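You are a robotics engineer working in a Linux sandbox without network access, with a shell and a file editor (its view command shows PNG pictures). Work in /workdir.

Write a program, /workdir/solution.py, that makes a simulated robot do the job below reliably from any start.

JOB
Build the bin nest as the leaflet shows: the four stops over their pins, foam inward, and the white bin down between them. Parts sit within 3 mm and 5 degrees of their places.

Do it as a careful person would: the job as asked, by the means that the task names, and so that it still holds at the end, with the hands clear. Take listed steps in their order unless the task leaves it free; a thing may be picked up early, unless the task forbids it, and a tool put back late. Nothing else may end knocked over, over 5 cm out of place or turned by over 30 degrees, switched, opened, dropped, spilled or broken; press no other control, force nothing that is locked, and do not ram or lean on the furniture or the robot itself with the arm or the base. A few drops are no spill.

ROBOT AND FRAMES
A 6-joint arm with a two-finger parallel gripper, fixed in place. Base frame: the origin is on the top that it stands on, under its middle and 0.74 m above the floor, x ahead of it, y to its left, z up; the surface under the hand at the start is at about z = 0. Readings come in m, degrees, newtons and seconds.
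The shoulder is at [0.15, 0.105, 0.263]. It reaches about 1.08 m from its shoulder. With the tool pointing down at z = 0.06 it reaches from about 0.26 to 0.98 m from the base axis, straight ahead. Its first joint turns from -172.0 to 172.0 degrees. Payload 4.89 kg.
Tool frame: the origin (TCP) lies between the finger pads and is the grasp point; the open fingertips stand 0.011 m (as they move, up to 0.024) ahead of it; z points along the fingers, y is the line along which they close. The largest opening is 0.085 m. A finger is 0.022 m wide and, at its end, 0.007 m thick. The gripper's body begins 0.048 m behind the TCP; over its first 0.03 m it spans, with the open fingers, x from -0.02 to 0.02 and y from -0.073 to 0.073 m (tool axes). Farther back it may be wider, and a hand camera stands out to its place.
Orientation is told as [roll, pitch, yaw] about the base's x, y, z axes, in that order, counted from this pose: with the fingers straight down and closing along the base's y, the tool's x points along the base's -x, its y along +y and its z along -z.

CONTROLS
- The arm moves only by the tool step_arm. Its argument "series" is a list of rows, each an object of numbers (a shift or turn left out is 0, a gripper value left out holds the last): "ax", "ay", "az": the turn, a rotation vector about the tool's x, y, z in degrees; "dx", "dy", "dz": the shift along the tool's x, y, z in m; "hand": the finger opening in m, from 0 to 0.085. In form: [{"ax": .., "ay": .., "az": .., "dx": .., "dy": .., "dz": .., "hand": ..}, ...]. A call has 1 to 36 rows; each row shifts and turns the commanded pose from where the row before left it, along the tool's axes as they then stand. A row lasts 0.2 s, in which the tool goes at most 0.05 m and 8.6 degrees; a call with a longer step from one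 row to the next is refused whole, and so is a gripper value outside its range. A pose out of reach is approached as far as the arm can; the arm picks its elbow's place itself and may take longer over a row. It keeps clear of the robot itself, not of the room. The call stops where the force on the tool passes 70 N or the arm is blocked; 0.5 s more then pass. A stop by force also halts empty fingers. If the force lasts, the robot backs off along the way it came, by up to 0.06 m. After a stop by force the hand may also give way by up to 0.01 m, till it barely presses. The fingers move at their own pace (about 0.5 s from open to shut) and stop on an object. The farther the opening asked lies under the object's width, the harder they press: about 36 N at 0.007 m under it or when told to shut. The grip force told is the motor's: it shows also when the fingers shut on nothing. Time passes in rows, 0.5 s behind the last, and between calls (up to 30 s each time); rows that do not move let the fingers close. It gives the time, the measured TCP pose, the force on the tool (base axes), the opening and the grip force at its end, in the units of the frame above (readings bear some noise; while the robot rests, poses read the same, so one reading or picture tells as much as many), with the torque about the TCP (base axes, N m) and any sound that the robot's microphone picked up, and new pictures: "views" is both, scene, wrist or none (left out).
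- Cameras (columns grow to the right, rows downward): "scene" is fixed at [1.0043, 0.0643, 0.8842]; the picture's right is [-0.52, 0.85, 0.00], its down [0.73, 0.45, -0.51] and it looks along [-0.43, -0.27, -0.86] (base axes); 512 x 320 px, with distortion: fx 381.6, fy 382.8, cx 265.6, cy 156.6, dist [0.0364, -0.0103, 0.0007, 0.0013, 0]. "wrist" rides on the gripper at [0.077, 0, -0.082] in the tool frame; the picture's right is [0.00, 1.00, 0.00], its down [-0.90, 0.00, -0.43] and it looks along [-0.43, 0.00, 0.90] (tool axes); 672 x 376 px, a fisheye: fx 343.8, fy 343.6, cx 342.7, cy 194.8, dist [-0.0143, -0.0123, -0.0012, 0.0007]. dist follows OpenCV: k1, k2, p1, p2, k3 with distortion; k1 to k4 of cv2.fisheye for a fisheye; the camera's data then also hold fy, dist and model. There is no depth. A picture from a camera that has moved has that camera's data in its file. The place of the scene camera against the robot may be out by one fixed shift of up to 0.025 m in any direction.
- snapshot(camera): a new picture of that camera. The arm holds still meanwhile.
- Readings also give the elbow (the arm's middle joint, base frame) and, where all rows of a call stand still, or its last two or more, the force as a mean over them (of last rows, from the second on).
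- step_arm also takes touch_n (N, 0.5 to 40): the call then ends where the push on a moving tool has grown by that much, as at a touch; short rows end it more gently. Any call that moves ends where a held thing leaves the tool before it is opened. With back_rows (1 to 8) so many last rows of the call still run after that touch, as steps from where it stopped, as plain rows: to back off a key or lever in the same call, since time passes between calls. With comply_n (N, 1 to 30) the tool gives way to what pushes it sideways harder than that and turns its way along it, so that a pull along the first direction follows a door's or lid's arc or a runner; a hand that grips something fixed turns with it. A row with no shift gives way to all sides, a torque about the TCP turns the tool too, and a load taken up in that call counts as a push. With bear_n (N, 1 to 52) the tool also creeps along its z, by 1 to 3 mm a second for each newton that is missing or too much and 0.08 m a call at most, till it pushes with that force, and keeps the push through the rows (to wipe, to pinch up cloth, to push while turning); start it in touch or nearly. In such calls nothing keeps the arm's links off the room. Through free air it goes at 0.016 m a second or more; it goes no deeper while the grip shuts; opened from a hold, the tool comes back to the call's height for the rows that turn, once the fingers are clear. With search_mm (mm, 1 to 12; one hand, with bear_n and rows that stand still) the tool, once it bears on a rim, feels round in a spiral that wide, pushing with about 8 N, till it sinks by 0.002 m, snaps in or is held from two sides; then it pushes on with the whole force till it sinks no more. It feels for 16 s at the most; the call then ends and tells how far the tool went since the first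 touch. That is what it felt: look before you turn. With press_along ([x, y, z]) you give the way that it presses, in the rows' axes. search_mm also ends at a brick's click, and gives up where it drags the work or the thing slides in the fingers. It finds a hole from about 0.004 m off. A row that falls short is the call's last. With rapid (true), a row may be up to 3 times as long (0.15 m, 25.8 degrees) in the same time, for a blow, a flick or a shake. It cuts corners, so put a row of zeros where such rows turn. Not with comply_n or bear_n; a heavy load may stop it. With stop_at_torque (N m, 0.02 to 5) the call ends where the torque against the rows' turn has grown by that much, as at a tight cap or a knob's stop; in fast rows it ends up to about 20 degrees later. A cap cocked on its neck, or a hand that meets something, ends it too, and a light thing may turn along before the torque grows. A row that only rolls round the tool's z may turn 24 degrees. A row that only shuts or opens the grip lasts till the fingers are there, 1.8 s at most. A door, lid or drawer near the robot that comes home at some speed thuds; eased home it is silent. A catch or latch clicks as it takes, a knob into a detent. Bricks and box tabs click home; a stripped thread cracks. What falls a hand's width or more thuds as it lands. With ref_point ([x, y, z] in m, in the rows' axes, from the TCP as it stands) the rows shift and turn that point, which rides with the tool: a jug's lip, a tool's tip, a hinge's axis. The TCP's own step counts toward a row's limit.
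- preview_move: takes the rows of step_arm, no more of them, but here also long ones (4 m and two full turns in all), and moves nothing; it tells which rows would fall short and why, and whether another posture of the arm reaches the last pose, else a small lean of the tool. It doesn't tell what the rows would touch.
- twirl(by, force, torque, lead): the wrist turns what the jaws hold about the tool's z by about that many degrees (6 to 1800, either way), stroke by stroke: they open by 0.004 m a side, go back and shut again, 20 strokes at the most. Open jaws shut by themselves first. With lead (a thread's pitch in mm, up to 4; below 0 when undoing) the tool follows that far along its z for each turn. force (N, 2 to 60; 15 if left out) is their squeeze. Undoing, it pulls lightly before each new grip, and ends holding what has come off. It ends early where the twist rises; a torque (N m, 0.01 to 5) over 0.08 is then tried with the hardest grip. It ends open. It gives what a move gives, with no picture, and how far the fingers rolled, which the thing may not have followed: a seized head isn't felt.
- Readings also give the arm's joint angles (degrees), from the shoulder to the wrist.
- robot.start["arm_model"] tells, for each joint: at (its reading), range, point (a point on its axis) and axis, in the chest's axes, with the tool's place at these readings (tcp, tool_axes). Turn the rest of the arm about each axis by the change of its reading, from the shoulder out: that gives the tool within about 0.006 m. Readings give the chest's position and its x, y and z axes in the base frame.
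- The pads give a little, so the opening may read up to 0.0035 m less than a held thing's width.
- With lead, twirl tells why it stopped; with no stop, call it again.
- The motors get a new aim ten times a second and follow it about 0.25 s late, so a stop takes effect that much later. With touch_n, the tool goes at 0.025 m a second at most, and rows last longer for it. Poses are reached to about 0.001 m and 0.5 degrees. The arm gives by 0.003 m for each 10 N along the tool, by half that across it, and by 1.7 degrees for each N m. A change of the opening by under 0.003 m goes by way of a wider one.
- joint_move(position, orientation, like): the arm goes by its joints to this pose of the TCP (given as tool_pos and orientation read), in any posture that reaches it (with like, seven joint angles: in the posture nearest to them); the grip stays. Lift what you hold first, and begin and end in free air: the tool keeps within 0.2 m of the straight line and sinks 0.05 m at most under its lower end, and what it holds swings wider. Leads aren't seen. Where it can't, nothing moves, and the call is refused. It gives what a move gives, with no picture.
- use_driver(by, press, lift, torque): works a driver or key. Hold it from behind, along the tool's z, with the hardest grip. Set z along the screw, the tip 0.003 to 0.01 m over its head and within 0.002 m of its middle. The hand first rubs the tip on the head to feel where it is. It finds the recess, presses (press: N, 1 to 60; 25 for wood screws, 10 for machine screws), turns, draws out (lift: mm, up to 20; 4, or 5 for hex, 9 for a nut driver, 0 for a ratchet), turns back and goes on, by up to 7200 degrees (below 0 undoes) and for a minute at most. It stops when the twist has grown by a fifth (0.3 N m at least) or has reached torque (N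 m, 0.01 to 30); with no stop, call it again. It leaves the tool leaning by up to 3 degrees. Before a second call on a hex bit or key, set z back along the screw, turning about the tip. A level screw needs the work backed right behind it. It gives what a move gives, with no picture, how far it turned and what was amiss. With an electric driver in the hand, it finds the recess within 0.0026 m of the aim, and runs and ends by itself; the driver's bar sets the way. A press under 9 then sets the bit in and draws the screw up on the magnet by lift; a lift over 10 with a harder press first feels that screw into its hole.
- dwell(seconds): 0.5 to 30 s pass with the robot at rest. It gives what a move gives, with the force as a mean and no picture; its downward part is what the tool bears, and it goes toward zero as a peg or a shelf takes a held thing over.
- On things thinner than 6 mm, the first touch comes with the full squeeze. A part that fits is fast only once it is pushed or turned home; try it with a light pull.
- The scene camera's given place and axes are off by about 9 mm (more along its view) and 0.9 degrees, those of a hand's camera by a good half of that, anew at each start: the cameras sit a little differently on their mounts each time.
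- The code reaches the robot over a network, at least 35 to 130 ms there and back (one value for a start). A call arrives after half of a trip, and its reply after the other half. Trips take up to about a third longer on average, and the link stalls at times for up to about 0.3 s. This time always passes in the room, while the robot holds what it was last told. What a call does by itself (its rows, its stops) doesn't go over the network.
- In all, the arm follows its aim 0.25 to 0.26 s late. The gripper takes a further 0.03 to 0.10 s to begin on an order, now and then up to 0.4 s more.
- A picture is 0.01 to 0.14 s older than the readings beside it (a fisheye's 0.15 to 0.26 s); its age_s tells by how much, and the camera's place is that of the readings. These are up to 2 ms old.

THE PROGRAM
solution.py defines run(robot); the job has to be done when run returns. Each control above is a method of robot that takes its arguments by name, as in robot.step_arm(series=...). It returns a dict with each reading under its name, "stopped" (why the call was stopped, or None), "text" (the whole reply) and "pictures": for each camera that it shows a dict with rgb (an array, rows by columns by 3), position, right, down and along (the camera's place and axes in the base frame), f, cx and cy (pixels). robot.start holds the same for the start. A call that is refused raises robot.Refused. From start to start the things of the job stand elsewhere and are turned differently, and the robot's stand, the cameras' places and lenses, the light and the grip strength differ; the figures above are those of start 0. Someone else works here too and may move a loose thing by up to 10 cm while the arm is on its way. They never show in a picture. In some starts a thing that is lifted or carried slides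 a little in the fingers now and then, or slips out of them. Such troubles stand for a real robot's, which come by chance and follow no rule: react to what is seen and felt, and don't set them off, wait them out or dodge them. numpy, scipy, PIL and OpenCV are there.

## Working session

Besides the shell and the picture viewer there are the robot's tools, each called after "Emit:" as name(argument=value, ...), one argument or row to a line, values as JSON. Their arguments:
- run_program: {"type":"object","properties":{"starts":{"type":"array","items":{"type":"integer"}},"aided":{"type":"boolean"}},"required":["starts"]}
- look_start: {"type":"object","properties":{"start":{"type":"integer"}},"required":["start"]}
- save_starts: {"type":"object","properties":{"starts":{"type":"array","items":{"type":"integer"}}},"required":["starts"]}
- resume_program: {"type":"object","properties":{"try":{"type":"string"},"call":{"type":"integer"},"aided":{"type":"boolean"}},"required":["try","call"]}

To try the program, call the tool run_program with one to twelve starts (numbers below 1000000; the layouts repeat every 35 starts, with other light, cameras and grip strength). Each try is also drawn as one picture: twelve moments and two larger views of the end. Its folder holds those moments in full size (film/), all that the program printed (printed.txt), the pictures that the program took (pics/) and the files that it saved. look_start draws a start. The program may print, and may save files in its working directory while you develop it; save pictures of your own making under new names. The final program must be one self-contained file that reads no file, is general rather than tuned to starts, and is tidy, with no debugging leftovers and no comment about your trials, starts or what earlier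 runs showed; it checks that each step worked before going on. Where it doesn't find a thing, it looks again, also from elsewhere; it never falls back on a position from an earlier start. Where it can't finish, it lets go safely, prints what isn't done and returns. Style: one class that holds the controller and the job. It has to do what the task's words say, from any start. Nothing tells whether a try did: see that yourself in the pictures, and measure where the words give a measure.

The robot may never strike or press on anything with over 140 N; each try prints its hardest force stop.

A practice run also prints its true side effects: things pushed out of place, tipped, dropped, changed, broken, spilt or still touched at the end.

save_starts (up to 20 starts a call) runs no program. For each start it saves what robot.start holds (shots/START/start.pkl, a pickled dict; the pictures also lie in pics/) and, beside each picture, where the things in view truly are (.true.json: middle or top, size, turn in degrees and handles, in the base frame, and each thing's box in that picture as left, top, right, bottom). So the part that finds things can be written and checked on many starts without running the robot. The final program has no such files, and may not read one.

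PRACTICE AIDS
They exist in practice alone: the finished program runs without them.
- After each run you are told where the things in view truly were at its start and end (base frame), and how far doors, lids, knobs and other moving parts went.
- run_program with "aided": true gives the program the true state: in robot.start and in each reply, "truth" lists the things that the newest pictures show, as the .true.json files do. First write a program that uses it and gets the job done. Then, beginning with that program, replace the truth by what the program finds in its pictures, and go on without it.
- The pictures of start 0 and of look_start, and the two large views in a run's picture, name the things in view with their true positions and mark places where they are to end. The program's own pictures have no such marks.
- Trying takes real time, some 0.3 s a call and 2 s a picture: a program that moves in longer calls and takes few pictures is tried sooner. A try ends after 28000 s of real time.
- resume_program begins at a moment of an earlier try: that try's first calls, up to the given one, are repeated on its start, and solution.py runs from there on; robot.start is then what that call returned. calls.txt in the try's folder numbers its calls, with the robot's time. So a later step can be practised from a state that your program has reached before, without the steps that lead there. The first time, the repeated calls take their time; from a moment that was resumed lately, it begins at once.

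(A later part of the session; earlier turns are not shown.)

View /workdir/pics/x.png

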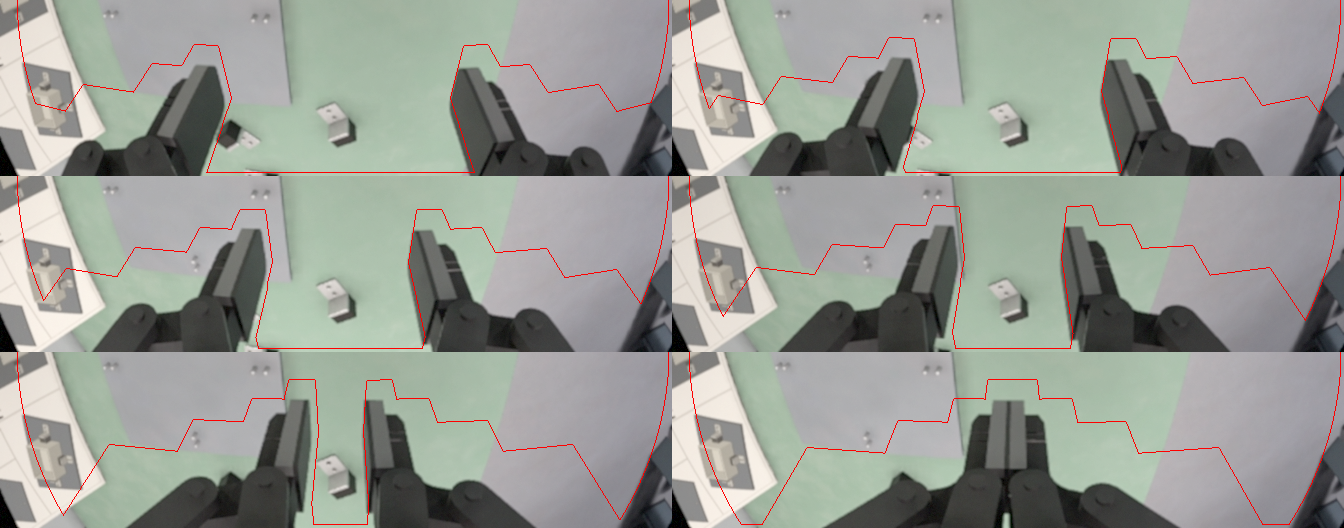

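```bash
cd /workdir; ls; ls src runs; cat src/a_geometry.py
```

```text
base.py
base2.py
chk.py
meas.py
meas2.py
mont.py
mont2.py
pics
runs
sh.py
shots
solution.py
src
start0
t_scene.py
t_wrist.py
vis0.py
z.py
runs:
002_start1
004_start0
005_start0
006_start0
007_start0

src:
a_geometry.py
b_vision.py
"""Builds the bin nest: four padded stops over their pins, foam inward, then the bin between them.

Lengths are in metres and angles in degrees. A pose is a 4 x 4 matrix in the base frame unless
its name says otherwise. Things are found by fitting their known shapes to the pictures.
"""

from itertools import product
from types import SimpleNamespace

import cv2
import numpy as np
from numpy.linalg import inv, norm
from scipy.optimize import least_squares
from scipy.spatial.transform import Rotation


# ---------------------------------------------------------------- poses

def shift(x=0.0, y=0.0, z=0.0):
    pose = np.eye(4)
    pose[:3, 3] = x, y, z
    return pose


def turn(x=0.0, y=0.0, z=0.0):
    """The pose that turns by this rotation vector."""
    pose = np.eye(4)
    pose[:3, :3] = cv2.Rodrigues(np.radians([x, y, z]))[0]
    return pose


def turn_of(pose):
    return Rotation.from_matrix(pose[:3, :3]).as_rotvec(degrees=True)


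def about(point, rotation):
    """The rotation, carried out about this point."""
    return shift(*point) @ rotation @ shift(*-np.asarray(point))


def placed(pose, points):
    return points @ pose[:3, :3].T + pose[:3, 3]


def gap(a, b):
    """The distance and the angle between two poses."""
    return norm(a[:3, 3] - b[:3, 3]), norm(turn_of(inv(a) @ b))


def heading(vector):
    return np.degrees(np.arctan2(vector[1], vector[0]))


def wrapped(angle):
    return (angle + 180) % 360 - 180


def ramp(value, low, high):
    return np.clip((value - low) / (high - low), 0, 1)


def line(start, goal, stride, swing):
    """Poses from start (left out) to goal, at most stride and swing apart."""
    move, rotation = goal[:3, 3] - start[:3, 3], turn_of(inv(start) @ goal)
    count = int(max(1, np.ceil(norm(move) / stride), np.ceil(norm(rotation) / swing)))
    return [shift(*move * t) @ start @ turn(*rotation * t) for t in np.arange(1, count + 1) / count]


FINGERS_DOWN = np.diag([-1.0, 1.0, -1.0, 1.0])


# ---------------------------------------------------------------- shapes

def prism(profile, y0, y1):
    """A convex solid with this x-z profile: its bounding planes (normal, offset) and corners."""
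    profile = np.array(profile, float)
    planes = [[0, -1, 0, -y0], [0, 1, 0, y1]]
    for a, b in zip(profile, np.roll(profile, -1, axis=0)):
        normal = np.array([b[1] - a[1], a[0] - b[0]]) / norm(b - a)
        normal *= np.sign(normal @ (a - profile.mean(0)))
        planes.append([normal[0], 0, normal[1], normal @ a])
    corners = [[x, y, z] for x, z in profile for y in (y0, y1)]
    return SimpleNamespace(planes=np.array(planes), corners=np.array(corners))


def box(x0, x1, y0, y1, z0, z1):
    return prism([(x0, z0), (x1, z0), (x1, z1), (x0, z1)], min(y0, y1), max(y0, y1))


def placed_solids(pose, solids):
    out = []
    for solid in solids:
        normals = solid.planes[:, :3] @ pose[:3, :3].T
        planes = np.c_[normals, solid.planes[:, 3] + normals @ pose[:3, 3]]
        out.append(SimpleNamespace(planes=planes, corners=placed(pose, solid.corners)))
    return out


def distance(points, solids):
    """A lower bound of each point's distance from the solids; negative inside."""
    out = np.full(points.shape[:-1], np.inf)
    for solid in solids:
        out = np.minimum(out, (points @ solid.planes[:, :3].T - solid.planes[:, 3]).max(-1))
    return out


def hidden(points, eye, solids):
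    """Which of the points the solids hide from the eye."""
    out = np.zeros(len(points), bool)
    for solid in solids:
        normals, offsets = solid.planes[:, :3], solid.planes[:, 3] - 0.0003
        rate = (eye - points) @ normals.T
        cut = (offsets - points @ normals.T) / np.where(abs(rate) < 1e-12, 1e-12, rate)
        enter = np.where(rate <= -1e-12, cut, 0).max(1)
        leave = np.where(rate > -1e-12, cut, 1).min(1)
        out |= np.maximum(enter, 0) < np.minimum(leave, 1)
    return out


def loop(corners):
    return list(zip(corners, corners[1:] + corners[:1]))


def rectangle(length, width, z):
    return loop([(a * length / 2, b * width / 2, z) for a, b in ((1, 1), (-1, 1), (-1, -1), (1, -1))])


def circle(x, z, radius):
    angles = np.arange(10) * np.pi / 5
    return loop([(x + radius * np.cos(a), radius * np.sin(a), z) for a in angles])


def wire(profile, width):
    """The edges of an x-z profile drawn out along y."""
    near, far = ([(x, y, z) for x, z in profile] for y in (-width / 2, width / 2))
    return loop(near) + loop(far) + list(zip(near, far))


def along_edges(edges, spacing):
    """Points along the edges, and the edges' directions there."""
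    points, directions = [], []
    for a, b in np.array(edges):
        count = max(1, round(norm(b - a) / spacing))
        points += [a + (b - a) * (i + 0.5) / count for i in range(count)]
        directions += [(b - a) / norm(b - a)] * count
    return np.array(points), np.array(directions)


def grid(xs, ys, zs):
    return np.array(list(product(xs, ys, zs)), float)


def shape(solids, edges, spacing, **colours):
    """A thing as it is seen (edges, and points of known colour) and as it takes up room."""
    points, directions = along_edges(edges, spacing)
    corners = np.vstack([solid.corners for solid in solids])
    return SimpleNamespace(solids=solids, points=points, directions=directions, colours=colours,
                           hull=np.vstack([corners, points[::2]]))


# The stop stands on z = 0 with its foot toward +x and its foam toward -x.
STOP_WIDTH = 0.0284
STOP_HOLES = np.array([[0.0061, 0, 0], [0.0201, 0, 0]])
FOAM_MIDDLE = np.array([-0.0179, 0, 0.016])
FOAM_PROFILE = [(-0.0286, 0.0007), (-0.0072, 0.0007), (-0.0072, 0.0312), (-0.0257, 0.0312), (-0.0286, 0.0277)]
BRACKET_PROFILE = [(-0.0072, 0), (0.0285, 0), (0.0285, 0.005), (-0.0021, 0.005), (-0.0021, 0.0333),
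                   (-0.0072, 0.0333)]
ACROSS, SIDES = (-0.009, 0, 0.009), (-STOP_WIDTH / 2, STOP_WIDTH / 2)
STOP = shape(
    [prism(FOAM_PROFILE, *SIDES), box(-0.0072, -0.0021, *SIDES, 0, 0.0333), box(-0.0072, 0.0285, *SIDES, 0, 0.005)],
    wire(FOAM_PROFILE, STOP_WIDTH) + wire(BRACKET_PROFILE, STOP_WIDTH)
    + [edge for x, z in product(STOP_HOLES[:, 0], (0, 0.005)) for edge in circle(x, z, 0.0036)],
    0.003,
    dark=np.vstack([grid((-0.023, -0.017, -0.011), ACROSS, (0.0007, 0.0312)),
                    grid((-0.023, -0.017, -0.011), SIDES, (0.006, 0.016, 0.026)),
                    grid((-0.0286,), ACROSS, (0.006, 0.015, 0.024))]),
    bare=np.vstack([grid((0.002, 0.009, 0.016, 0.024), (-0.009, 0.009), (0, 0.005)),
                    grid((-0.0046,), ACROSS, (0, 0.0333)), grid((-0.0021,), ACROSS, (0.012, 0.026))]))

# The ways in which a stop can lie, as the direction in it that then points down.
RESTS = {'upright': (0, 0, -1), 'left side': (0, 1, 0), 'right side': (0, -1, 0), 'foam': (-1, 0, 0),
         'top': (-0.113, 0, 0.994), 'ends': (0.679, 0, 0.734)}
# The rests that a quarter turn in the fingers leads to on the way to standing upright.
NEXT_REST = {'left side': 'upright', 'right side': 'upright', 'foam': 'upright', 'top': 'foam', 'ends': 'top'}

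BIN_LENGTH, BIN_WIDTH, BIN_HEIGHT, BIN_WALL = 0.127, 0.120, 0.066, 0.006
BIN_RIM = along_edges(rectangle(BIN_LENGTH - BIN_WALL, BIN_WIDTH - BIN_WALL, BIN_HEIGHT), 0.02)[0]
BIN = shape(
    [box(s * 0.0575, s * 0.0632, -0.0597, 0.0597, 0, 0.0653) for s in (-1, 1)]
    + [box(-0.0632, 0.0632, s * 0.054, s * 0.0597, 0, 0.0653) for s in (-1, 1)]
    + [box(-0.0632, 0.0632, -0.0597, 0.0597, 0, BIN_WALL)],
    rectangle(0.1264, 0.1194, 0.0653) + rectangle(0.1151, 0.1081, 0.0653) + rectangle(0.1262, 0.1194, 0.0003)
    + [((a * 0.0632, b * 0.0597, 0), (a * 0.0632, b * 0.0597, 0.0653)) for a, b in product((-1, 1), repeat=2)],
    0.006, bare=BIN_RIM)
BIN.hull = np.vstack([BIN.hull, grid(np.linspace(-0.05, 0.05, 6), np.linspace(-0.05, 0.05, 6), (0,))])

PLATE_TOP, PIN_TOP = 0.012, 0.024
# For each stop: the way in which its foot points on the plate, and how far out its inner pin stands.
PIN_PAIRS = ((0, 0.0995), (90, 0.096), (180, 0.0995), (270, 0.096))
SEATS = [turn(z=way) @ shift(x=out - STOP_HOLES[0, 0], z=PLATE_TOP) for way, out in PIN_PAIRS]
PIN_TIPS = np.vstack([placed(seat, STOP_HOLES + [0, 0, 0.0112]) for seat in SEATS])
PIN_SOLIDS = [solid for seat in SEATS
              for solid in placed_solids(seat, [box(0.003, 0.023, -0.003, 0.003, 0, PIN_TOP - PLATE_TOP)])]
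PLATE = shape([box(-0.1344, 0.1344, -0.1244, 0.1244, 0, 0.0111)], rectangle(0.2688, 0.2488, 0.0111), 0.008)


def on_leaflet(x, z):
    """The point of the leaflet's slanting face at this x and height."""
    return x, -0.0985 + 0.585 * z, z


LEAFLET = shape(
    placed_solids(turn(z=90), [prism([(-0.0985, 0), (0.1, 0), (0.1, 0.265), (0.0566, 0.265)], -0.211, 0.211)]),
    loop([on_leaflet(x, z) for x, z in ((-0.211, 0.0045), (0.211, 0.0045), (0.211, 0.265), (-0.211, 0.265))]), 0.012)

# What a coarse search expects around each thing: (colour, weight, points that all lie at one height).
PLATE_PROBES = [('grey', 1, grid(np.linspace(-0.11, 0.11, 3), np.linspace(-0.1, 0.1, 3), (PLATE_TOP,))),
                ('grey', 1, along_edges(rectangle(0.25, 0.23, PLATE_TOP), 0.04)[0]),
                ('green', 2, along_edges(rectangle(0.30, 0.28, 0.004), 0.04)[0])]
BIN_PROBES = [('white', 2, BIN_RIM), ('bare', 1, grid((-0.04, 0, 0.04), (-0.04, 0, 0.04), (BIN_HEIGHT,))),
              ('dull', 2, along_edges(rectangle(0.145, 0.138, BIN_HEIGHT), 0.024)[0]),
              ('green', 1, along_edges(rectangle(0.2, 0.2, 0.04), 0.04)[0])]
LEAFLET_PROBES = [
    (colour, weight, np.array([on_leaflet(x, z) for x in xs])) for colour, weight, xs, z in
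    [('white', 3, np.linspace(-0.19, 0.19, 9), 0.014), ('dull', 3, np.linspace(-0.19, 0.19, 9), -0.012),
     ('white', 2, np.linspace(-0.19, 0.19, 9), 0.252), ('dull', 2, np.linspace(-0.19, 0.19, 9), 0.282)]
    + [(colour, 1, (-x, x), z) for colour, x in (('white', 0.198), ('dull', 0.228)) for z in (0.05, 0.12, 0.19)]]

ROBOT_STAND = box(-0.22, 0.165, -0.21, 0.15, 0, 0.105)


def fingertip(opening):
    """How far the fingertips stand ahead of the TCP."""
    return 0.024 - 0.013 * (opening / 0.085) ** 2.4


def finger_solids(opening):
    """The fingers and their links in the tool frame, as they stand in the hand camera's view."""
    inner, tip = opening / 2, fingertip(opening)
    parts = ((0.012, 0.0085, 0.001, -0.045), (0.013, 0.019, -0.013, -0.045), (0.021, 0.03, -0.036, -0.08),
             (0.015, 0.058, -0.044, -0.08))
    return [box(-half, half, side * (inner - 0.0005), side * (inner + out), tip + back, tip + front)
            for half, out, front, back in parts for side in (-1, 1)]


def hand_balls(opening):
    """Balls (x, y, z, radius) in the tool frame that enclose the fingers, the hand and the wrist."""
    inner, tip = opening / 2, fingertip(opening)
    both = np.array([-1, 1])
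    groups = [(grid((-0.0075, 0, 0.0075), both * (inner + 0.0037), tip - np.arange(0.0035, 0.04, 0.007)), 0.004),
              (grid((-0.006, 0.006), both * (inner + 0.010), tip - np.array([0.022, 0.032])), 0.007),
              (grid((-0.01, 0.01), both * (inner + 0.013), [tip - 0.047]), 0.012),
              (grid((0,), both * min(inner + 0.036, 0.058), (-0.045, -0.066)), 0.016),
              (grid((0,), both * 0.026, (-0.066,)), 0.022),
              (grid((0,), (0,), (-0.09, -0.115, -0.145, -0.175)), 0.042),
              (grid((0,), (0,), (-0.21, -0.245, -0.27)), 0.06),
              (grid((0.055, 0.082), (0,), (-0.09,)), 0.022),
              (grid((-0.045,), (0,), (-0.085, -0.105)), 0.022)]
    return np.vstack([np.c_[centres, np.full(len(centres), radius)] for centres, radius in groups])


def rest_pose(rest):
    """The pose of a stop that lies in this way on z = 0, with its foam above the origin."""
    pose = np.eye(4)
    pose[:3, :3] = Rotation.align_vectors([[0, 0, -1]], [RESTS[rest]])[0].as_matrix()
    x, y, _ = placed(pose, FOAM_MIDDLE)
    return shift(-x, -y, -placed(pose, STOP.hull)[:, 2].min()) @ pose


def rest_of(pose):
    """The rest that a stop's pose comes nearest to."""
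    return max(RESTS, key=lambda rest: -pose[2, :3] @ RESTS[rest])
```

```bash
cd /workdir; cat src/b_vision.py
```

```text
# ---------------------------------------------------------------- pictures

def camera_pose(picture):
    pose = shift(*picture['position'])
    axes = np.array([picture['right'], picture['down'], picture['along']]).T
    pose[:3, :3] = Rotation.from_matrix(axes).as_matrix()
    return pose


def make_view(picture, pose, fingers=()):
    """A picture taken from this camera pose, with maps of its colours and of where it is usable."""
    view = SimpleNamespace(pose=pose, focal=np.array([picture['f'], picture.get('fy', picture['f'])]),
                           centre=np.array([picture['cx'], picture['cy']]),
                           dist=np.array(picture.get('dist', np.zeros(5)), float),
                           fisheye=picture.get('model') == 'fisheye', edge_maps=None)
    rgb = cv2.GaussianBlur(np.asarray(picture['rgb'], np.float32), (0, 0), 0.7)
    view.tone, view.light = np.sqrt(rgb + 8), rgb.mean(2)

    rows, columns = np.indices(view.light.shape)
    usable = np.zeros(view.light.shape, np.uint8)
    usable[3:-3, 3:-3] = 1
    if view.fisheye:
        usable[np.hypot(columns - view.centre[0], rows - view.centre[1]) > 0.95 * view.focal[0]] = 0
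    for solid in fingers:
        cv2.fillConvexPoly(usable, cv2.convexHull(project(view, solid.corners).astype(np.int32)), 0)
    view.usable = usable.astype(np.float32)

    soft = cv2.GaussianBlur(rgb, (0, 0), 0.8)
    greenness = (soft[..., 1] - (soft[..., 0] + soft[..., 2]) / 2) / (soft.sum(2) + 30)
    bench = (greenness > 0.05) & (usable > 0)
    if bench.mean() > 0.02:
        typical, level = np.median(greenness[bench]), np.percentile(view.light[bench], 60)
    else:
        typical, level = 0.08, np.median(view.light)
    view.level = view.light / max(level, 1)
    green = ramp(greenness / typical, 0.4, 0.7) * ramp(view.level, 0.25, 0.4)
    dark = 1 - ramp(view.level, 0.36, 0.52)
    bare = (1 - green) * (1 - dark)
    white = bare * ramp(view.level, 1.1, 1.35)
    view.maps = dict(green=green, dark=dark, bare=bare, white=white, dull=1 - white,
                     grey=bare * (1 - ramp(view.level, 1.35, 1.6)))
    view.grain = np.median(norm(np.diff(view.tone, axis=1), axis=2))
    return view


def project(view, points):
    local = (points - view.pose[:3, 3]) @ view.pose[:3, :3]
    k = view.dist
    if view.fisheye:
        radius = np.hypot(local[..., 0], local[..., 1]) + 1e-12
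        angle = np.minimum(np.arctan2(radius, local[..., 2]), 1.6)
        bent = angle * np.polyval([k[3], k[2], k[1], k[0], 1], angle * angle)
        flat = local[..., :2] * (bent / radius)[..., None]
    else:
        x, y = np.moveaxis(np.clip(local[..., :2] / np.maximum(local[..., 2:], 1e-6), -1.2, 1.2), -1, 0)
        square = x * x + y * y
        scale = np.polyval([k[4], k[1], k[0], 1], square)
        flat = np.stack([x * scale + 2 * k[2] * x * y + k[3] * (square + 2 * x * x),
                         y * scale + 2 * k[3] * x * y + k[2] * (square + 2 * y * y)], -1)
    return flat * view.focal + view.centre


def ground(view, pixels, z):
    """Where the rays through these pixels of the hand camera come down to this height."""
    flat = (np.asarray(pixels, float) - view.centre) / view.focal
    bent = norm(flat, axis=-1, keepdims=True) + 1e-12
    angle = bent
    for _ in range(5):
        angle = bent / np.polyval([*view.dist[3::-1], 1], angle * angle)
    rays = np.concatenate([flat / bent * np.sin(angle), np.cos(angle)], -1) @ view.pose[:3, :3].T
    return view.pose[:3, 3] + rays * (z - view.pose[2, 3]) / np.minimum(rays[..., 2:], -0.01)


def sample(image, pixels):
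    """The image's values at these pixels; 0 outside."""
    flat = pixels.reshape(-1, pixels.shape[-2], 2).astype(np.float32)
    if not flat.size:
        return np.zeros(pixels.shape[:-1] + image.shape[2:])
    values = cv2.remap(image.astype(np.float32, copy=False), flat, None, cv2.INTER_LINEAR)
    return values.reshape(pixels.shape[:-1] + image.shape[2:])


def in_view(view, points, solids=()):
    return (sample(view.usable, project(view, points)) > 0.99) & ~hidden(points, view.pose[:3, 3], solids)


def scan(views, probes, middle, span, cell, yaws):
    """Searches a square of the bench for the probes' colours. Gives the best pose and its score (at most 1)."""
    pad = int(max(norm(points[:, :2], axis=1).max() for _, _, points in probes) / cell) + 2
    half = int(span / cell)
    steps = np.arange(-half - pad, half + pad + 1) * cell
    xs, ys = np.meshgrid(middle[0] + steps, middle[1] + steps, indexing='ij')
    layers = []
    for colour, weight, points in probes:
        total, seen = 0, 0
        for view in views:
            pixels = project(view, np.stack([xs, ys, np.full_like(xs, points[0, 2])], -1))
            usable = sample(view.usable, pixels)
            total, seen = total + usable * (2 * sample(view.maps[colour], pixels) - 1), seen + usable
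        layers.append(total / np.maximum(seen, 1) * weight / len(points))
    best, size = (None, -np.inf), 2 * half + 1
    for yaw in yaws:
        score = np.zeros((size, size), np.float32)
        for layer, (_, _, points) in zip(layers, probes):
            for i, j in np.round(placed(turn(z=yaw), points)[:, :2] / cell).astype(int) + pad:
                score += layer[i:i + size, j:j + size]
        score = cv2.GaussianBlur(score, (3, 3), 0.6)
        i, j = np.unravel_index(score.argmax(), score.shape)
        if score[i, j] > best[1]:
            best = shift(xs[i + pad, j + pad], ys[i + pad, j + pad]) @ turn(z=yaw), score[i, j]
    return best[0], best[1] / sum(weight for _, weight, _ in probes)


def pixel_rates(view, points):
    """The points' pixels, and how these move with a shift of the points (points x 2 x 3)."""
    pixels = project(view, points[:, None] + np.vstack([np.zeros(3), 1e-4 * np.eye(3)]))
    return pixels[:, 0], (pixels[:, 1:] - pixels[:, :1]).transpose(0, 2, 1) / 1e-4


def trace(view, thing, pose):
    """The thing's edge points that the view shows: their places, pixels, pixel rates and normals."""
    points = placed(pose, thing.points)
    shown = ~hidden(thing.points, placed(inv(pose), view.pose[:3, 3]), thing.solids)
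    shown &= sample(view.usable, project(view, points)) > 0.99
    pixels, rates = pixel_rates(view, points[shown])
    runs = np.einsum('nij,nj->ni', rates, thing.directions[shown] @ pose[:3, :3].T)
    lengths = norm(runs, axis=1)
    keep = lengths > 0.35 * norm(rates[:, 0], axis=1)
    normals = np.c_[-runs[:, 1], runs[:, 0]] / np.maximum(lengths, 1e-9)[:, None]
    return points[shown][keep], pixels[keep], rates[keep], normals[keep]


def edge_strength(view, slope):
    return ramp(slope, 0.04 + 1.5 * view.grain, 0.22 + 3 * view.grain)


def edge_offsets(view, pixels, normals, reach):
    """How far along its normal the likeliest edge lies from each pixel, and how clear it is (0 to 1)."""
    steps = np.arange(-reach - 1, reach + 1.01, 0.25)
    sideways = np.c_[normals[:, 1], -normals[:, 0]]
    profiles = sum(sample(view.tone, (pixels + side * sideways)[:, None] + normals[:, None] * steps[:, None])
                   for side in (-1, 0, 1)) / 3
    slopes = norm(profiles[:, 6:] - profiles[:, :-6], axis=2) / 1.5
    steps = steps[4:-4]
    before, here, after = slopes[:, :-2], slopes[:, 1:-1], slopes[:, 2:]
    peaks = np.where((here >= before) & (here > after), np.sqrt(here) * np.exp(-1.2 * (steps / reach) ** 2), 0)
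    at = np.arange(len(pixels)), peaks.argmax(1)
    fraction = (before[at] - after[at]) / np.minimum(before[at] - 2 * here[at] + after[at], -1e-9) / 2
    offsets = steps[at[1]] + 0.25 * np.clip(fraction, -1, 1)
    return offsets, edge_strength(view, here[at]) * (peaks[at] > 0)


def refine(views, thing, pose, leeway, axes=np.eye(3), pivot=np.zeros(3), reaches=(6, 4, 3, 2, 1.5, 1.5)):
    """Fits a pose to the pictures' edges.

    leeway: the likely error along (m) and about (degrees) the three axes; pivot is in the thing's frame.
    """
    spread = np.r_[leeway[:3], np.radians(leeway[3:])]
    moved = np.zeros(6)
    for reach in reaches:
        centre, rows, misses, strengths = placed(pose, pivot), [], [], []
        for view in views:
            points, pixels, rates, normals = trace(view, thing, pose)
            if len(points):
                offsets, strength = edge_offsets(view, pixels, normals, reach)
                pull = np.einsum('ni,nij->nj', normals, rates)
                rows.append(np.c_[pull @ axes, np.cross(points - centre, pull) @ axes] * spread)
                misses.append(offsets)
                strengths.append(strength)
        if not rows:
            break
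        rows, misses, strengths = np.vstack(rows), np.concatenate(misses), np.concatenate(strengths)
        step = np.zeros(6)
        for _ in range(4):
            weights = strengths / (1 + ((misses - rows @ step) / (0.35 * reach)) ** 2) / reach ** 2
            step = np.linalg.solve(rows.T * weights @ rows + np.eye(6), rows.T * weights @ misses - moved)
        moved += step
        step = step * spread
        pose = shift(*axes @ step[:3]) @ about(centre, turn(*np.degrees(axes @ step[3:]))) @ pose
    return pose


def colour_scores(view, thing, pose, offsets):
    """How well the thing's colours show (0 to 1) when its pose is shifted by each offset."""
    scores, eye = [], placed(inv(pose), view.pose[:3, 3])
    for colour, points in thing.colours.items():
        pixels, rates = pixel_rates(view, placed(pose, points[~hidden(points, eye, thing.solids)]))
        pixels = pixels + np.einsum('nij,mj->mni', rates, offsets)
        usable = sample(view.usable, pixels)
        scores.append(((sample(view.maps[colour], pixels) * usable).sum(1) + 0.5) / (usable.sum(1) + 1))
    return np.mean(scores, axis=0) if scores else np.ones(len(offsets))


def quality(views, thing, pose):
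    """How well the pictures bear a pose out, from 0 to 1."""
    matched, shown = 0.0, 10.0
    for view in views:
        _, pixels, _, normals = trace(view, thing, pose)
        if len(pixels):
            offsets, strength = edge_offsets(view, pixels, normals, 2.5)
            colours = colour_scores(view, thing, pose, np.zeros((1, 3)))[0]
            matched += colours * (strength * np.exp(-(offsets / 1.2) ** 2)).sum()
            shown += len(pixels)
    return matched / shown


def edge_maps(view):
    """For eight directions, a map of how near a clear edge across that direction is."""
    if view.edge_maps is None:
        dx, dy = (cv2.Sobel(view.tone, cv2.CV_32F, *order) / 8 for order in ((1, 0), (0, 1)))
        total, maps = np.sqrt((dx * dx + dy * dy).sum(2)), []
        for angle in np.arange(8) * np.pi / 8:
            c, s = float(np.cos(angle)), float(np.sin(angle))
            slope = norm(c * dx + s * dy, axis=2)
            beside = [cv2.warpAffine(slope, np.array([[1, 0, k * c], [0, 1, k * s]]), slope.shape[::-1])
                      for k in (-1, 1)]
            edges = edge_strength(view, slope) * (slope > 0.92 * total) * (slope >= np.maximum(*beside))
            edges = cv2.dilate((edges * view.usable).astype(np.float32), np.ones((3, 3), np.uint8))
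            maps.append(np.minimum(1.3 * cv2.GaussianBlur(edges, (0, 0), 1.3), 1))
        view.edge_maps = np.array(maps)
    return view.edge_maps


def shortlist(view, thing, poses, offsets, count):
    """Tries each pose at each offset against one picture, and gives the most promising ones."""
    maps, found = edge_maps(view), []
    for pose in poses:
        _, pixels, rates, normals = trace(view, thing, pose)
        ways = np.round(np.arctan2(normals[:, 1], normals[:, 0]) * 8 / np.pi).astype(int) % 8
        columns, rows = np.round(pixels.T[..., None] + rates.transpose(1, 0, 2) @ offsets.T).astype(int)
        edges = maps[ways[:, None], rows.clip(0, maps.shape[1] - 1), columns.clip(0, maps.shape[2] - 1)]
        scores = edges.sum(0) / (len(ways) + 20) * colour_scores(view, thing, pose, offsets)
        found.append((scores.max(), shift(*offsets[scores.argmax()]) @ pose))
    return [pose for _, pose in sorted(found, key=lambda entry: -entry[0])[:count]]


def best_of(views, thing, poses, leeway, **options):
    """Refines each pose, and gives the best one with its quality."""
    fits = [refine(views, thing, pose, leeway, **options) for pose in poses]
    return max(((pose, quality(views, thing, pose)) for pose in fits), key=lambda fit: fit[1])


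LYING_FLAT = (0.01, 0.01, 0.0007, 1, 1, 10)
LYING_ANYHOW = (0.01, 0.01, 0.008, 12, 12, 12)


def foam_spots(view):
    """The places (at a standing stop's foam height) of dark patches that are about as large as its foam."""
    spots = []
    for threshold in (0.42, 0.32, 0.22, 0.52):
        mask = ((view.level < threshold) & (view.usable > 0)).astype(np.uint8)
        mask = cv2.morphologyEx(mask, cv2.MORPH_OPEN, np.ones((5, 5), np.uint8))
        _, _, stats, middles = cv2.connectedComponentsWithStats(mask)
        for (_, _, width, height, area), middle in zip(stats[1:], middles[1:]):
            spot = ground(view, middle, FOAM_MIDDLE[2])
            pixel = norm(spot - view.pose[:3, 3]) / view.focal[0]
            fits = 2.2e-4 < area * pixel ** 2 < 2e-3 and max(width, height) * pixel < 0.062
            if fits and all(norm(spot - other) > 0.014 for other in spots):
                spots.append(spot)
    return spots


def fit_stop(view, spot, floor):
    """Finds how a stop lies whose foam shows at this spot, on a floor at this height."""
    pixel, poses = project(view, spot), []
    for rest in RESTS:
        pose = shift(z=floor) @ rest_pose(rest)
        x, y, _ = ground(view, pixel, placed(pose, FOAM_MIDDLE)[2])
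        poses += [shift(x, y) @ turn(z=yaw) @ pose for yaw in range(0, 360, 10)]
    steps = np.arange(-0.009, 0.0091, 0.0015)
    poses = shortlist(view, STOP, poses, grid(steps, steps, (0,)), 8)
    fit = best_of([view], STOP, poses, LYING_FLAT, pivot=FOAM_MIDDLE, reaches=(4, 3, 2, 1.5))
    leaning = best_of([view], STOP, poses, LYING_ANYHOW, pivot=FOAM_MIDDLE, reaches=(7, 6, 5, 4, 3, 2, 1.5))
    return leaning if leaning[1] > fit[1] + 0.06 else fit


def fit_rectangular(views, thing, pose, leeway=LYING_FLAT):
    """Fits a nearly square thing from a coarse pose whose long side may be either one."""
    return best_of(views, thing, [pose, pose @ turn(z=90)], leeway, reaches=(12, 9, 6, 4, 3, 2, 1.5))


def pin_tip(view, pixel):
    """The middle of the bright tip of a pin near this pixel, or None."""
    column, row = np.round(pixel).astype(int)
    window = np.s_[max(row - 6, 0):row + 7, max(column - 6, 0):column + 7]
    patch = view.light[window]
    if patch.shape != (13, 13) or view.usable[window].min() < 1 or patch.max() < 1.12 * np.median(patch):
        return None
    weights = np.maximum(patch - (np.median(patch) + patch.max()) / 2, 0)
    rows, columns = np.mgrid[-6:7, -6:7]
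    return np.array([column + (weights * columns).sum() / weights.sum(), row + (weights * rows).sum() / weights.sum()])
```

```bash
cd /workdir; cat t_wrist.py; echo ------; cat t_scene.py; echo ------; cat base2.py; echo -----; cat solution.py | tail -80
```

```text
from t_scene import *
def toolpose(pos,o):
    T=shift(*pos); T[:3,:3]=Rotation.from_euler('xyz',o,degrees=True).as_matrix(); return T@FINGERS_DOWN
def wview(p,pos,o,opening): return make_view(p,camera_pose(p),placed_solids(toolpose(pos,o),finger_solids(opening)))
def test(v,T,tag):
    t0=time.time(); out=[]; stops=[t for t in T if 'stop' in t['name']]; hit=set()
    for sp in foam_spots(v):
        if norm(sp[:2]-v.pose[:2,3])>0.55: continue
        pose,q=fit_stop(v,sp,0); c=placed(pose,np.array([0,0,.017]))
        i=min(range(len(stops)),key=lambda i:norm(c-stops[i]['centre'])); t=stops[i]
        if norm(c-t['centre'])<0.04: hit.add(i); out.append('%.2f d%.2f %s %d %d'%(q,norm(c-v.pose[:3,3]),rest_of(pose)[:3],norm(c-t['centre'])*1000,wrapped(heading(pose[:3,0])-t['yaw'])))
        else: out.append('FP %.2f'%q)
    for i,t in enumerate(stops):
        if i not in hit and in_view(v,np.array(t['centre'])+grid((-.02,.02),(-.02,.02),(0,))).all(): out.append('MISSED')
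    b=[t for t in T if 'bin' in t['name']]
    if b:
        bn,sb=scan([v],BIN_PROBES,v.pose[:2,3],0.4,0.004,range(0,90,4)); f,q=fit_rectangular([v],BIN,bn)
        out.append('| bin vis %.1f %.2f q%.2f %s'%(in_view(v,BIN_RIM+[*b[0]['centre'][:2],0]).mean(),sb,q,err(f,b[0],180)))
    print(tag,'; '.join(out),'%.1fs'%(time.time()-t0))
if __name__=='__main__':
  for s in map(int,sys.argv[1:]):
    d=pickle.load(open(f'shots/{s}/start.pkl','rb'))
    test(wview(d['pictures']['wrist'],d['tool_pos'],d['orientation'],d['opening']),truth(s),s)
------
import pickle,json,time,sys
exec(open('src/a_geometry.py').read()+open('src/b_vision.py').read())
import glob
def truth(s):
    T={}
    for f in glob.glob(f'shots/{s}/pics/*.true.json'):
        for t in json.load(open(f))['things']: T[(t['name'],tuple(t['centre']))]=t
    return list(T.values())
def err(p,t,sym): return (np.round((p[:2,3]-t['centre'][:2])*1000).astype(int).tolist(), round(((heading(p[:3,0])-t['yaw'])+sym/2)%sym-sym/2)) if t else ('?',np.round(p[:2,3],2).tolist(),round(heading(p[:3,0])))
if __name__=='__main__':
  for s in map(int,sys.argv[1:]):
    d=pickle.load(open(f'shots/{s}/start.pkl','rb')); T={t['name']:t for t in truth(s)}
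    p=d['pictures']['scene']; v=make_view(p,camera_pose(p)); t0=time.time()
    pl,sc=scan([v],PLATE_PROBES,(0.2,0),0.9,0.008,range(0,180,5))
    lf,sl=scan([v],LEAFLET_PROBES,pl[:2,3],0.55,0.008,range(0,360,4))
    bn,sb=scan([v],BIN_PROBES,pl[:2,3],0.55,0.004,range(0,90,4))
    print(s,'plate %.2f'%sc,err(pl,T.get('nest plate'),180),'leaf %.2f'%sl,err(lf,T.get('leaflet'),360),'bin %.2f'%sb,err(bn,T['empty parts bin'],90),'grain %.3f %.1fs'%(v.grain,time.time()-t0))
------
import numpy as np, cv2, pickle
from scipy.spatial.transform import Rotation as Rot
R0=np.diag([-1.,1.,-1.])
def rot(yaw,pitch=0,roll=0):
    return Rot.from_euler('xyz',[roll,pitch,yaw],degrees=True).as_matrix()@R0
def uv(a): return np.array([np.cos(np.radians(a)),np.sin(np.radians(a)),0])
class B:
    def __init__(s,robot):
        s.r=robot; s.last=robot.start; s.log=[]; s.cmd=s.pose()
    def pose(s):
        o=s.last['orientation']
        return np.array(s.last['tool_pos'],float), rot(o[2],o[1],o[0])
    def rows(s,p,R,step=0.045,turn=8,hand=None):
        p0,Ra=s.cmd
        rv=Rot.from_matrix(Ra.T@R).as_rotvec(degrees=True)
        n=int(max(1,np.ceil(np.linalg.norm(p-p0)/step),np.ceil(np.linalg.norm(rv)/turn)))
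        out=[];Rc=Ra
        for i in range(n):
            d=Rc.T@((p-p0)/n)
            row=dict(dx=d[0],dy=d[1],dz=d[2],ax=rv[0]/n,ay=rv[1]/n,az=rv[2]/n)
            if hand is not None: row['hand']=hand
            out.append({k:float(v) for k,v in row.items()})
            Rc=Rc@Rot.from_rotvec(rv/n,degrees=True).as_matrix()
        return out
    def show(s,tag):
        L=s.last
        print(tag,'->',L['tool_pos'],L['orientation'],L['contact_force'],L['torque'],L['opening'],L['grasp_force'],L['stopped'],L['time_s'],L['joint angles'][6])
    def go(s,p,R,step=0.045,hand=None,**kw):
        p=np.array(p,float)
        rows=s.rows(p,R,step=step,hand=hand)
        for i in range(0,len(rows),36):
            s.last=s.r.step_arm(series=rows[i:i+36],**kw)
        s.cmd=s.pose() if s.last['stopped'] else (p,R)
        s.show(f'go {np.round(p,4)}')
        return s.last
    def hand(s,w):
        s.last=L=s.r.step_arm(series=[{'hand':w}])
        s.show(f'hand {w}')
    def snap(s,name,cam='wrist'):
        s.last=r=s.r.step_arm(series=[{'dx':0}]*2,views=cam); s.show('snap '+name)
        pic=r['pictures'][cam]
        s.log.append(dict(name=name,pic=pic,pos=s.last['tool_pos'],ori=s.last['orientation'],truth=r.get('truth'),opening=s.last['opening']))
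        return r
    def save(s):
        pickle.dump(s.log,open('log.pkl','wb'))
-----
import numpy as np, cv2, pickle
from scipy.spatial.transform import Rotation as Rot
R0=np.diag([-1.,1.,-1.])
def rot(yaw,pitch=0,roll=0):
    return Rot.from_euler('xyz',[roll,pitch,yaw],degrees=True).as_matrix()@R0
def uv(a): return np.array([np.cos(np.radians(a)),np.sin(np.radians(a)),0])
class B:
    def __init__(s,robot):
        s.r=robot; s.last=robot.start; s.log=[]; s.cmd=s.pose()
    def pose(s):
        o=s.last['orientation']
        return np.array(s.last['tool_pos'],float), rot(o[2],o[1],o[0])
    def rows(s,p,R,step=0.045,turn=8,hand=None):
        p0,Ra=s.cmd
        rv=Rot.from_matrix(Ra.T@R).as_rotvec(degrees=True)
        n=int(max(1,np.ceil(np.linalg.norm(p-p0)/step),np.ceil(np.linalg.norm(rv)/turn)))
        out=[];Rc=Ra
        for i in range(n):
            d=Rc.T@((p-p0)/n)
            row=dict(dx=d[0],dy=d[1],dz=d[2],ax=rv[0]/n,ay=rv[1]/n,az=rv[2]/n)
            if hand is not None: row['hand']=hand
            out.append({k:float(v) for k,v in row.items()})
            Rc=Rc@Rot.from_rotvec(rv/n,degrees=True).as_matrix()
        return out
    def show(s,tag):
        L=s.last
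        print(tag,'->',L['tool_pos'],L['orientation'],L['contact_force'],L['torque'],L['opening'],L['grasp_force'],L['stopped'],L['time_s'],L['joint angles'][6])
    def go(s,p,R,step=0.045,hand=None,**kw):
        p=np.array(p,float)
        rows=s.rows(p,R,step=step,hand=hand)
        for i in range(0,len(rows),36):
            s.last=s.r.step_arm(series=rows[i:i+36],**kw)
        s.cmd=s.pose() if s.last['stopped'] else (p,R)
        s.show(f'go {np.round(p,4)}')
        return s.last
    def hand(s,w):
        s.last=L=s.r.step_arm(series=[{'hand':w}])
        s.show(f'hand {w}')
    def snap(s,name,cam='wrist'):
        s.last=r=s.r.step_arm(series=[{'dx':0}]*2,views=cam); s.show('snap '+name)
        pic=r['pictures'][cam]
        s.log.append(dict(name=name,pic=pic,pos=s.last['tool_pos'],ori=s.last['orientation'],truth=r.get('truth'),opening=s.last['opening']))
        return r
    def save(s):
        pickle.dump(s.log,open('log.pkl','wb'))
def run(robot):
    b=B(robot); Z=np.array([0,0,1.])
    for y,p in ((32,0),(122,0)):
        b.go([0.8,-0.06,0.40],rot(y,p)); b.snap('hand','scene')
    b.go([0.62,-0.1,0.45],rot(122,0)); b.go([0.62,-0.1,0.45],rot(122,60)); b.snap('hand','scene')
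    b.go([0.62,-0.1,0.45],rot(32,0)); b.go([0.62,-0.1,0.45],rot(32,0)@Rot.from_euler('x',60,degrees=True).as_matrix()); b.snap('hand','scene')
    b.go([0.45,-0.1,0.25],rot(0)); 
    for w in (0.085,0.07,0.055,0.04,0.02,0.0):
        b.hand(w); b.snap('fing')
    b.hand(0.085)
    b.go([0.36,0.0,0.2],rot(-170,0)); b.snap('stand')
    b.go([0.3,-0.3,0.2],rot(-200,0)); b.snap('stand')
    b.go([0.25,-0.55,0.25],rot(-10,-15)); b.snap('leaf')
    b.go([0.5,-0.3,0.3],rot(-90,-15)); b.snap('leaf')
    b.go([0.8,-0.4,0.3],rot(-130,0)); b.snap('leaf')
    b.go([0.6,-0.25,0.07],rot(0))
    for ax in range(3):
        out=[]
        for d in [1]*6+[-1]*8:
            p=b.cmd[0].copy(); p[ax]+=d*0.0003
            b.last=robot.step_arm(series=b.rows(p,rot(0))); b.cmd=(p,rot(0))
            out.append(np.round((b.pose()[0]-p)*1e4).astype(int).tolist())
        print('AX',ax,out)
    out=[]
    for d in range(10):
        p=b.cmd[0]-0.003*Z
        b.last=robot.step_arm(series=b.rows(p,rot(0))); b.cmd=(p,rot(0))
        out.append(np.round((b.pose()[0]-p)*1e4).astype(int).tolist())
    print('AX down',out)
    print('AX',robot.preview_move(series=[{'dx':-0.5},{'az':200}]))
    print('AX',robot.preview_move(series=[{'dx':-0.05}]))
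    b.save()
```

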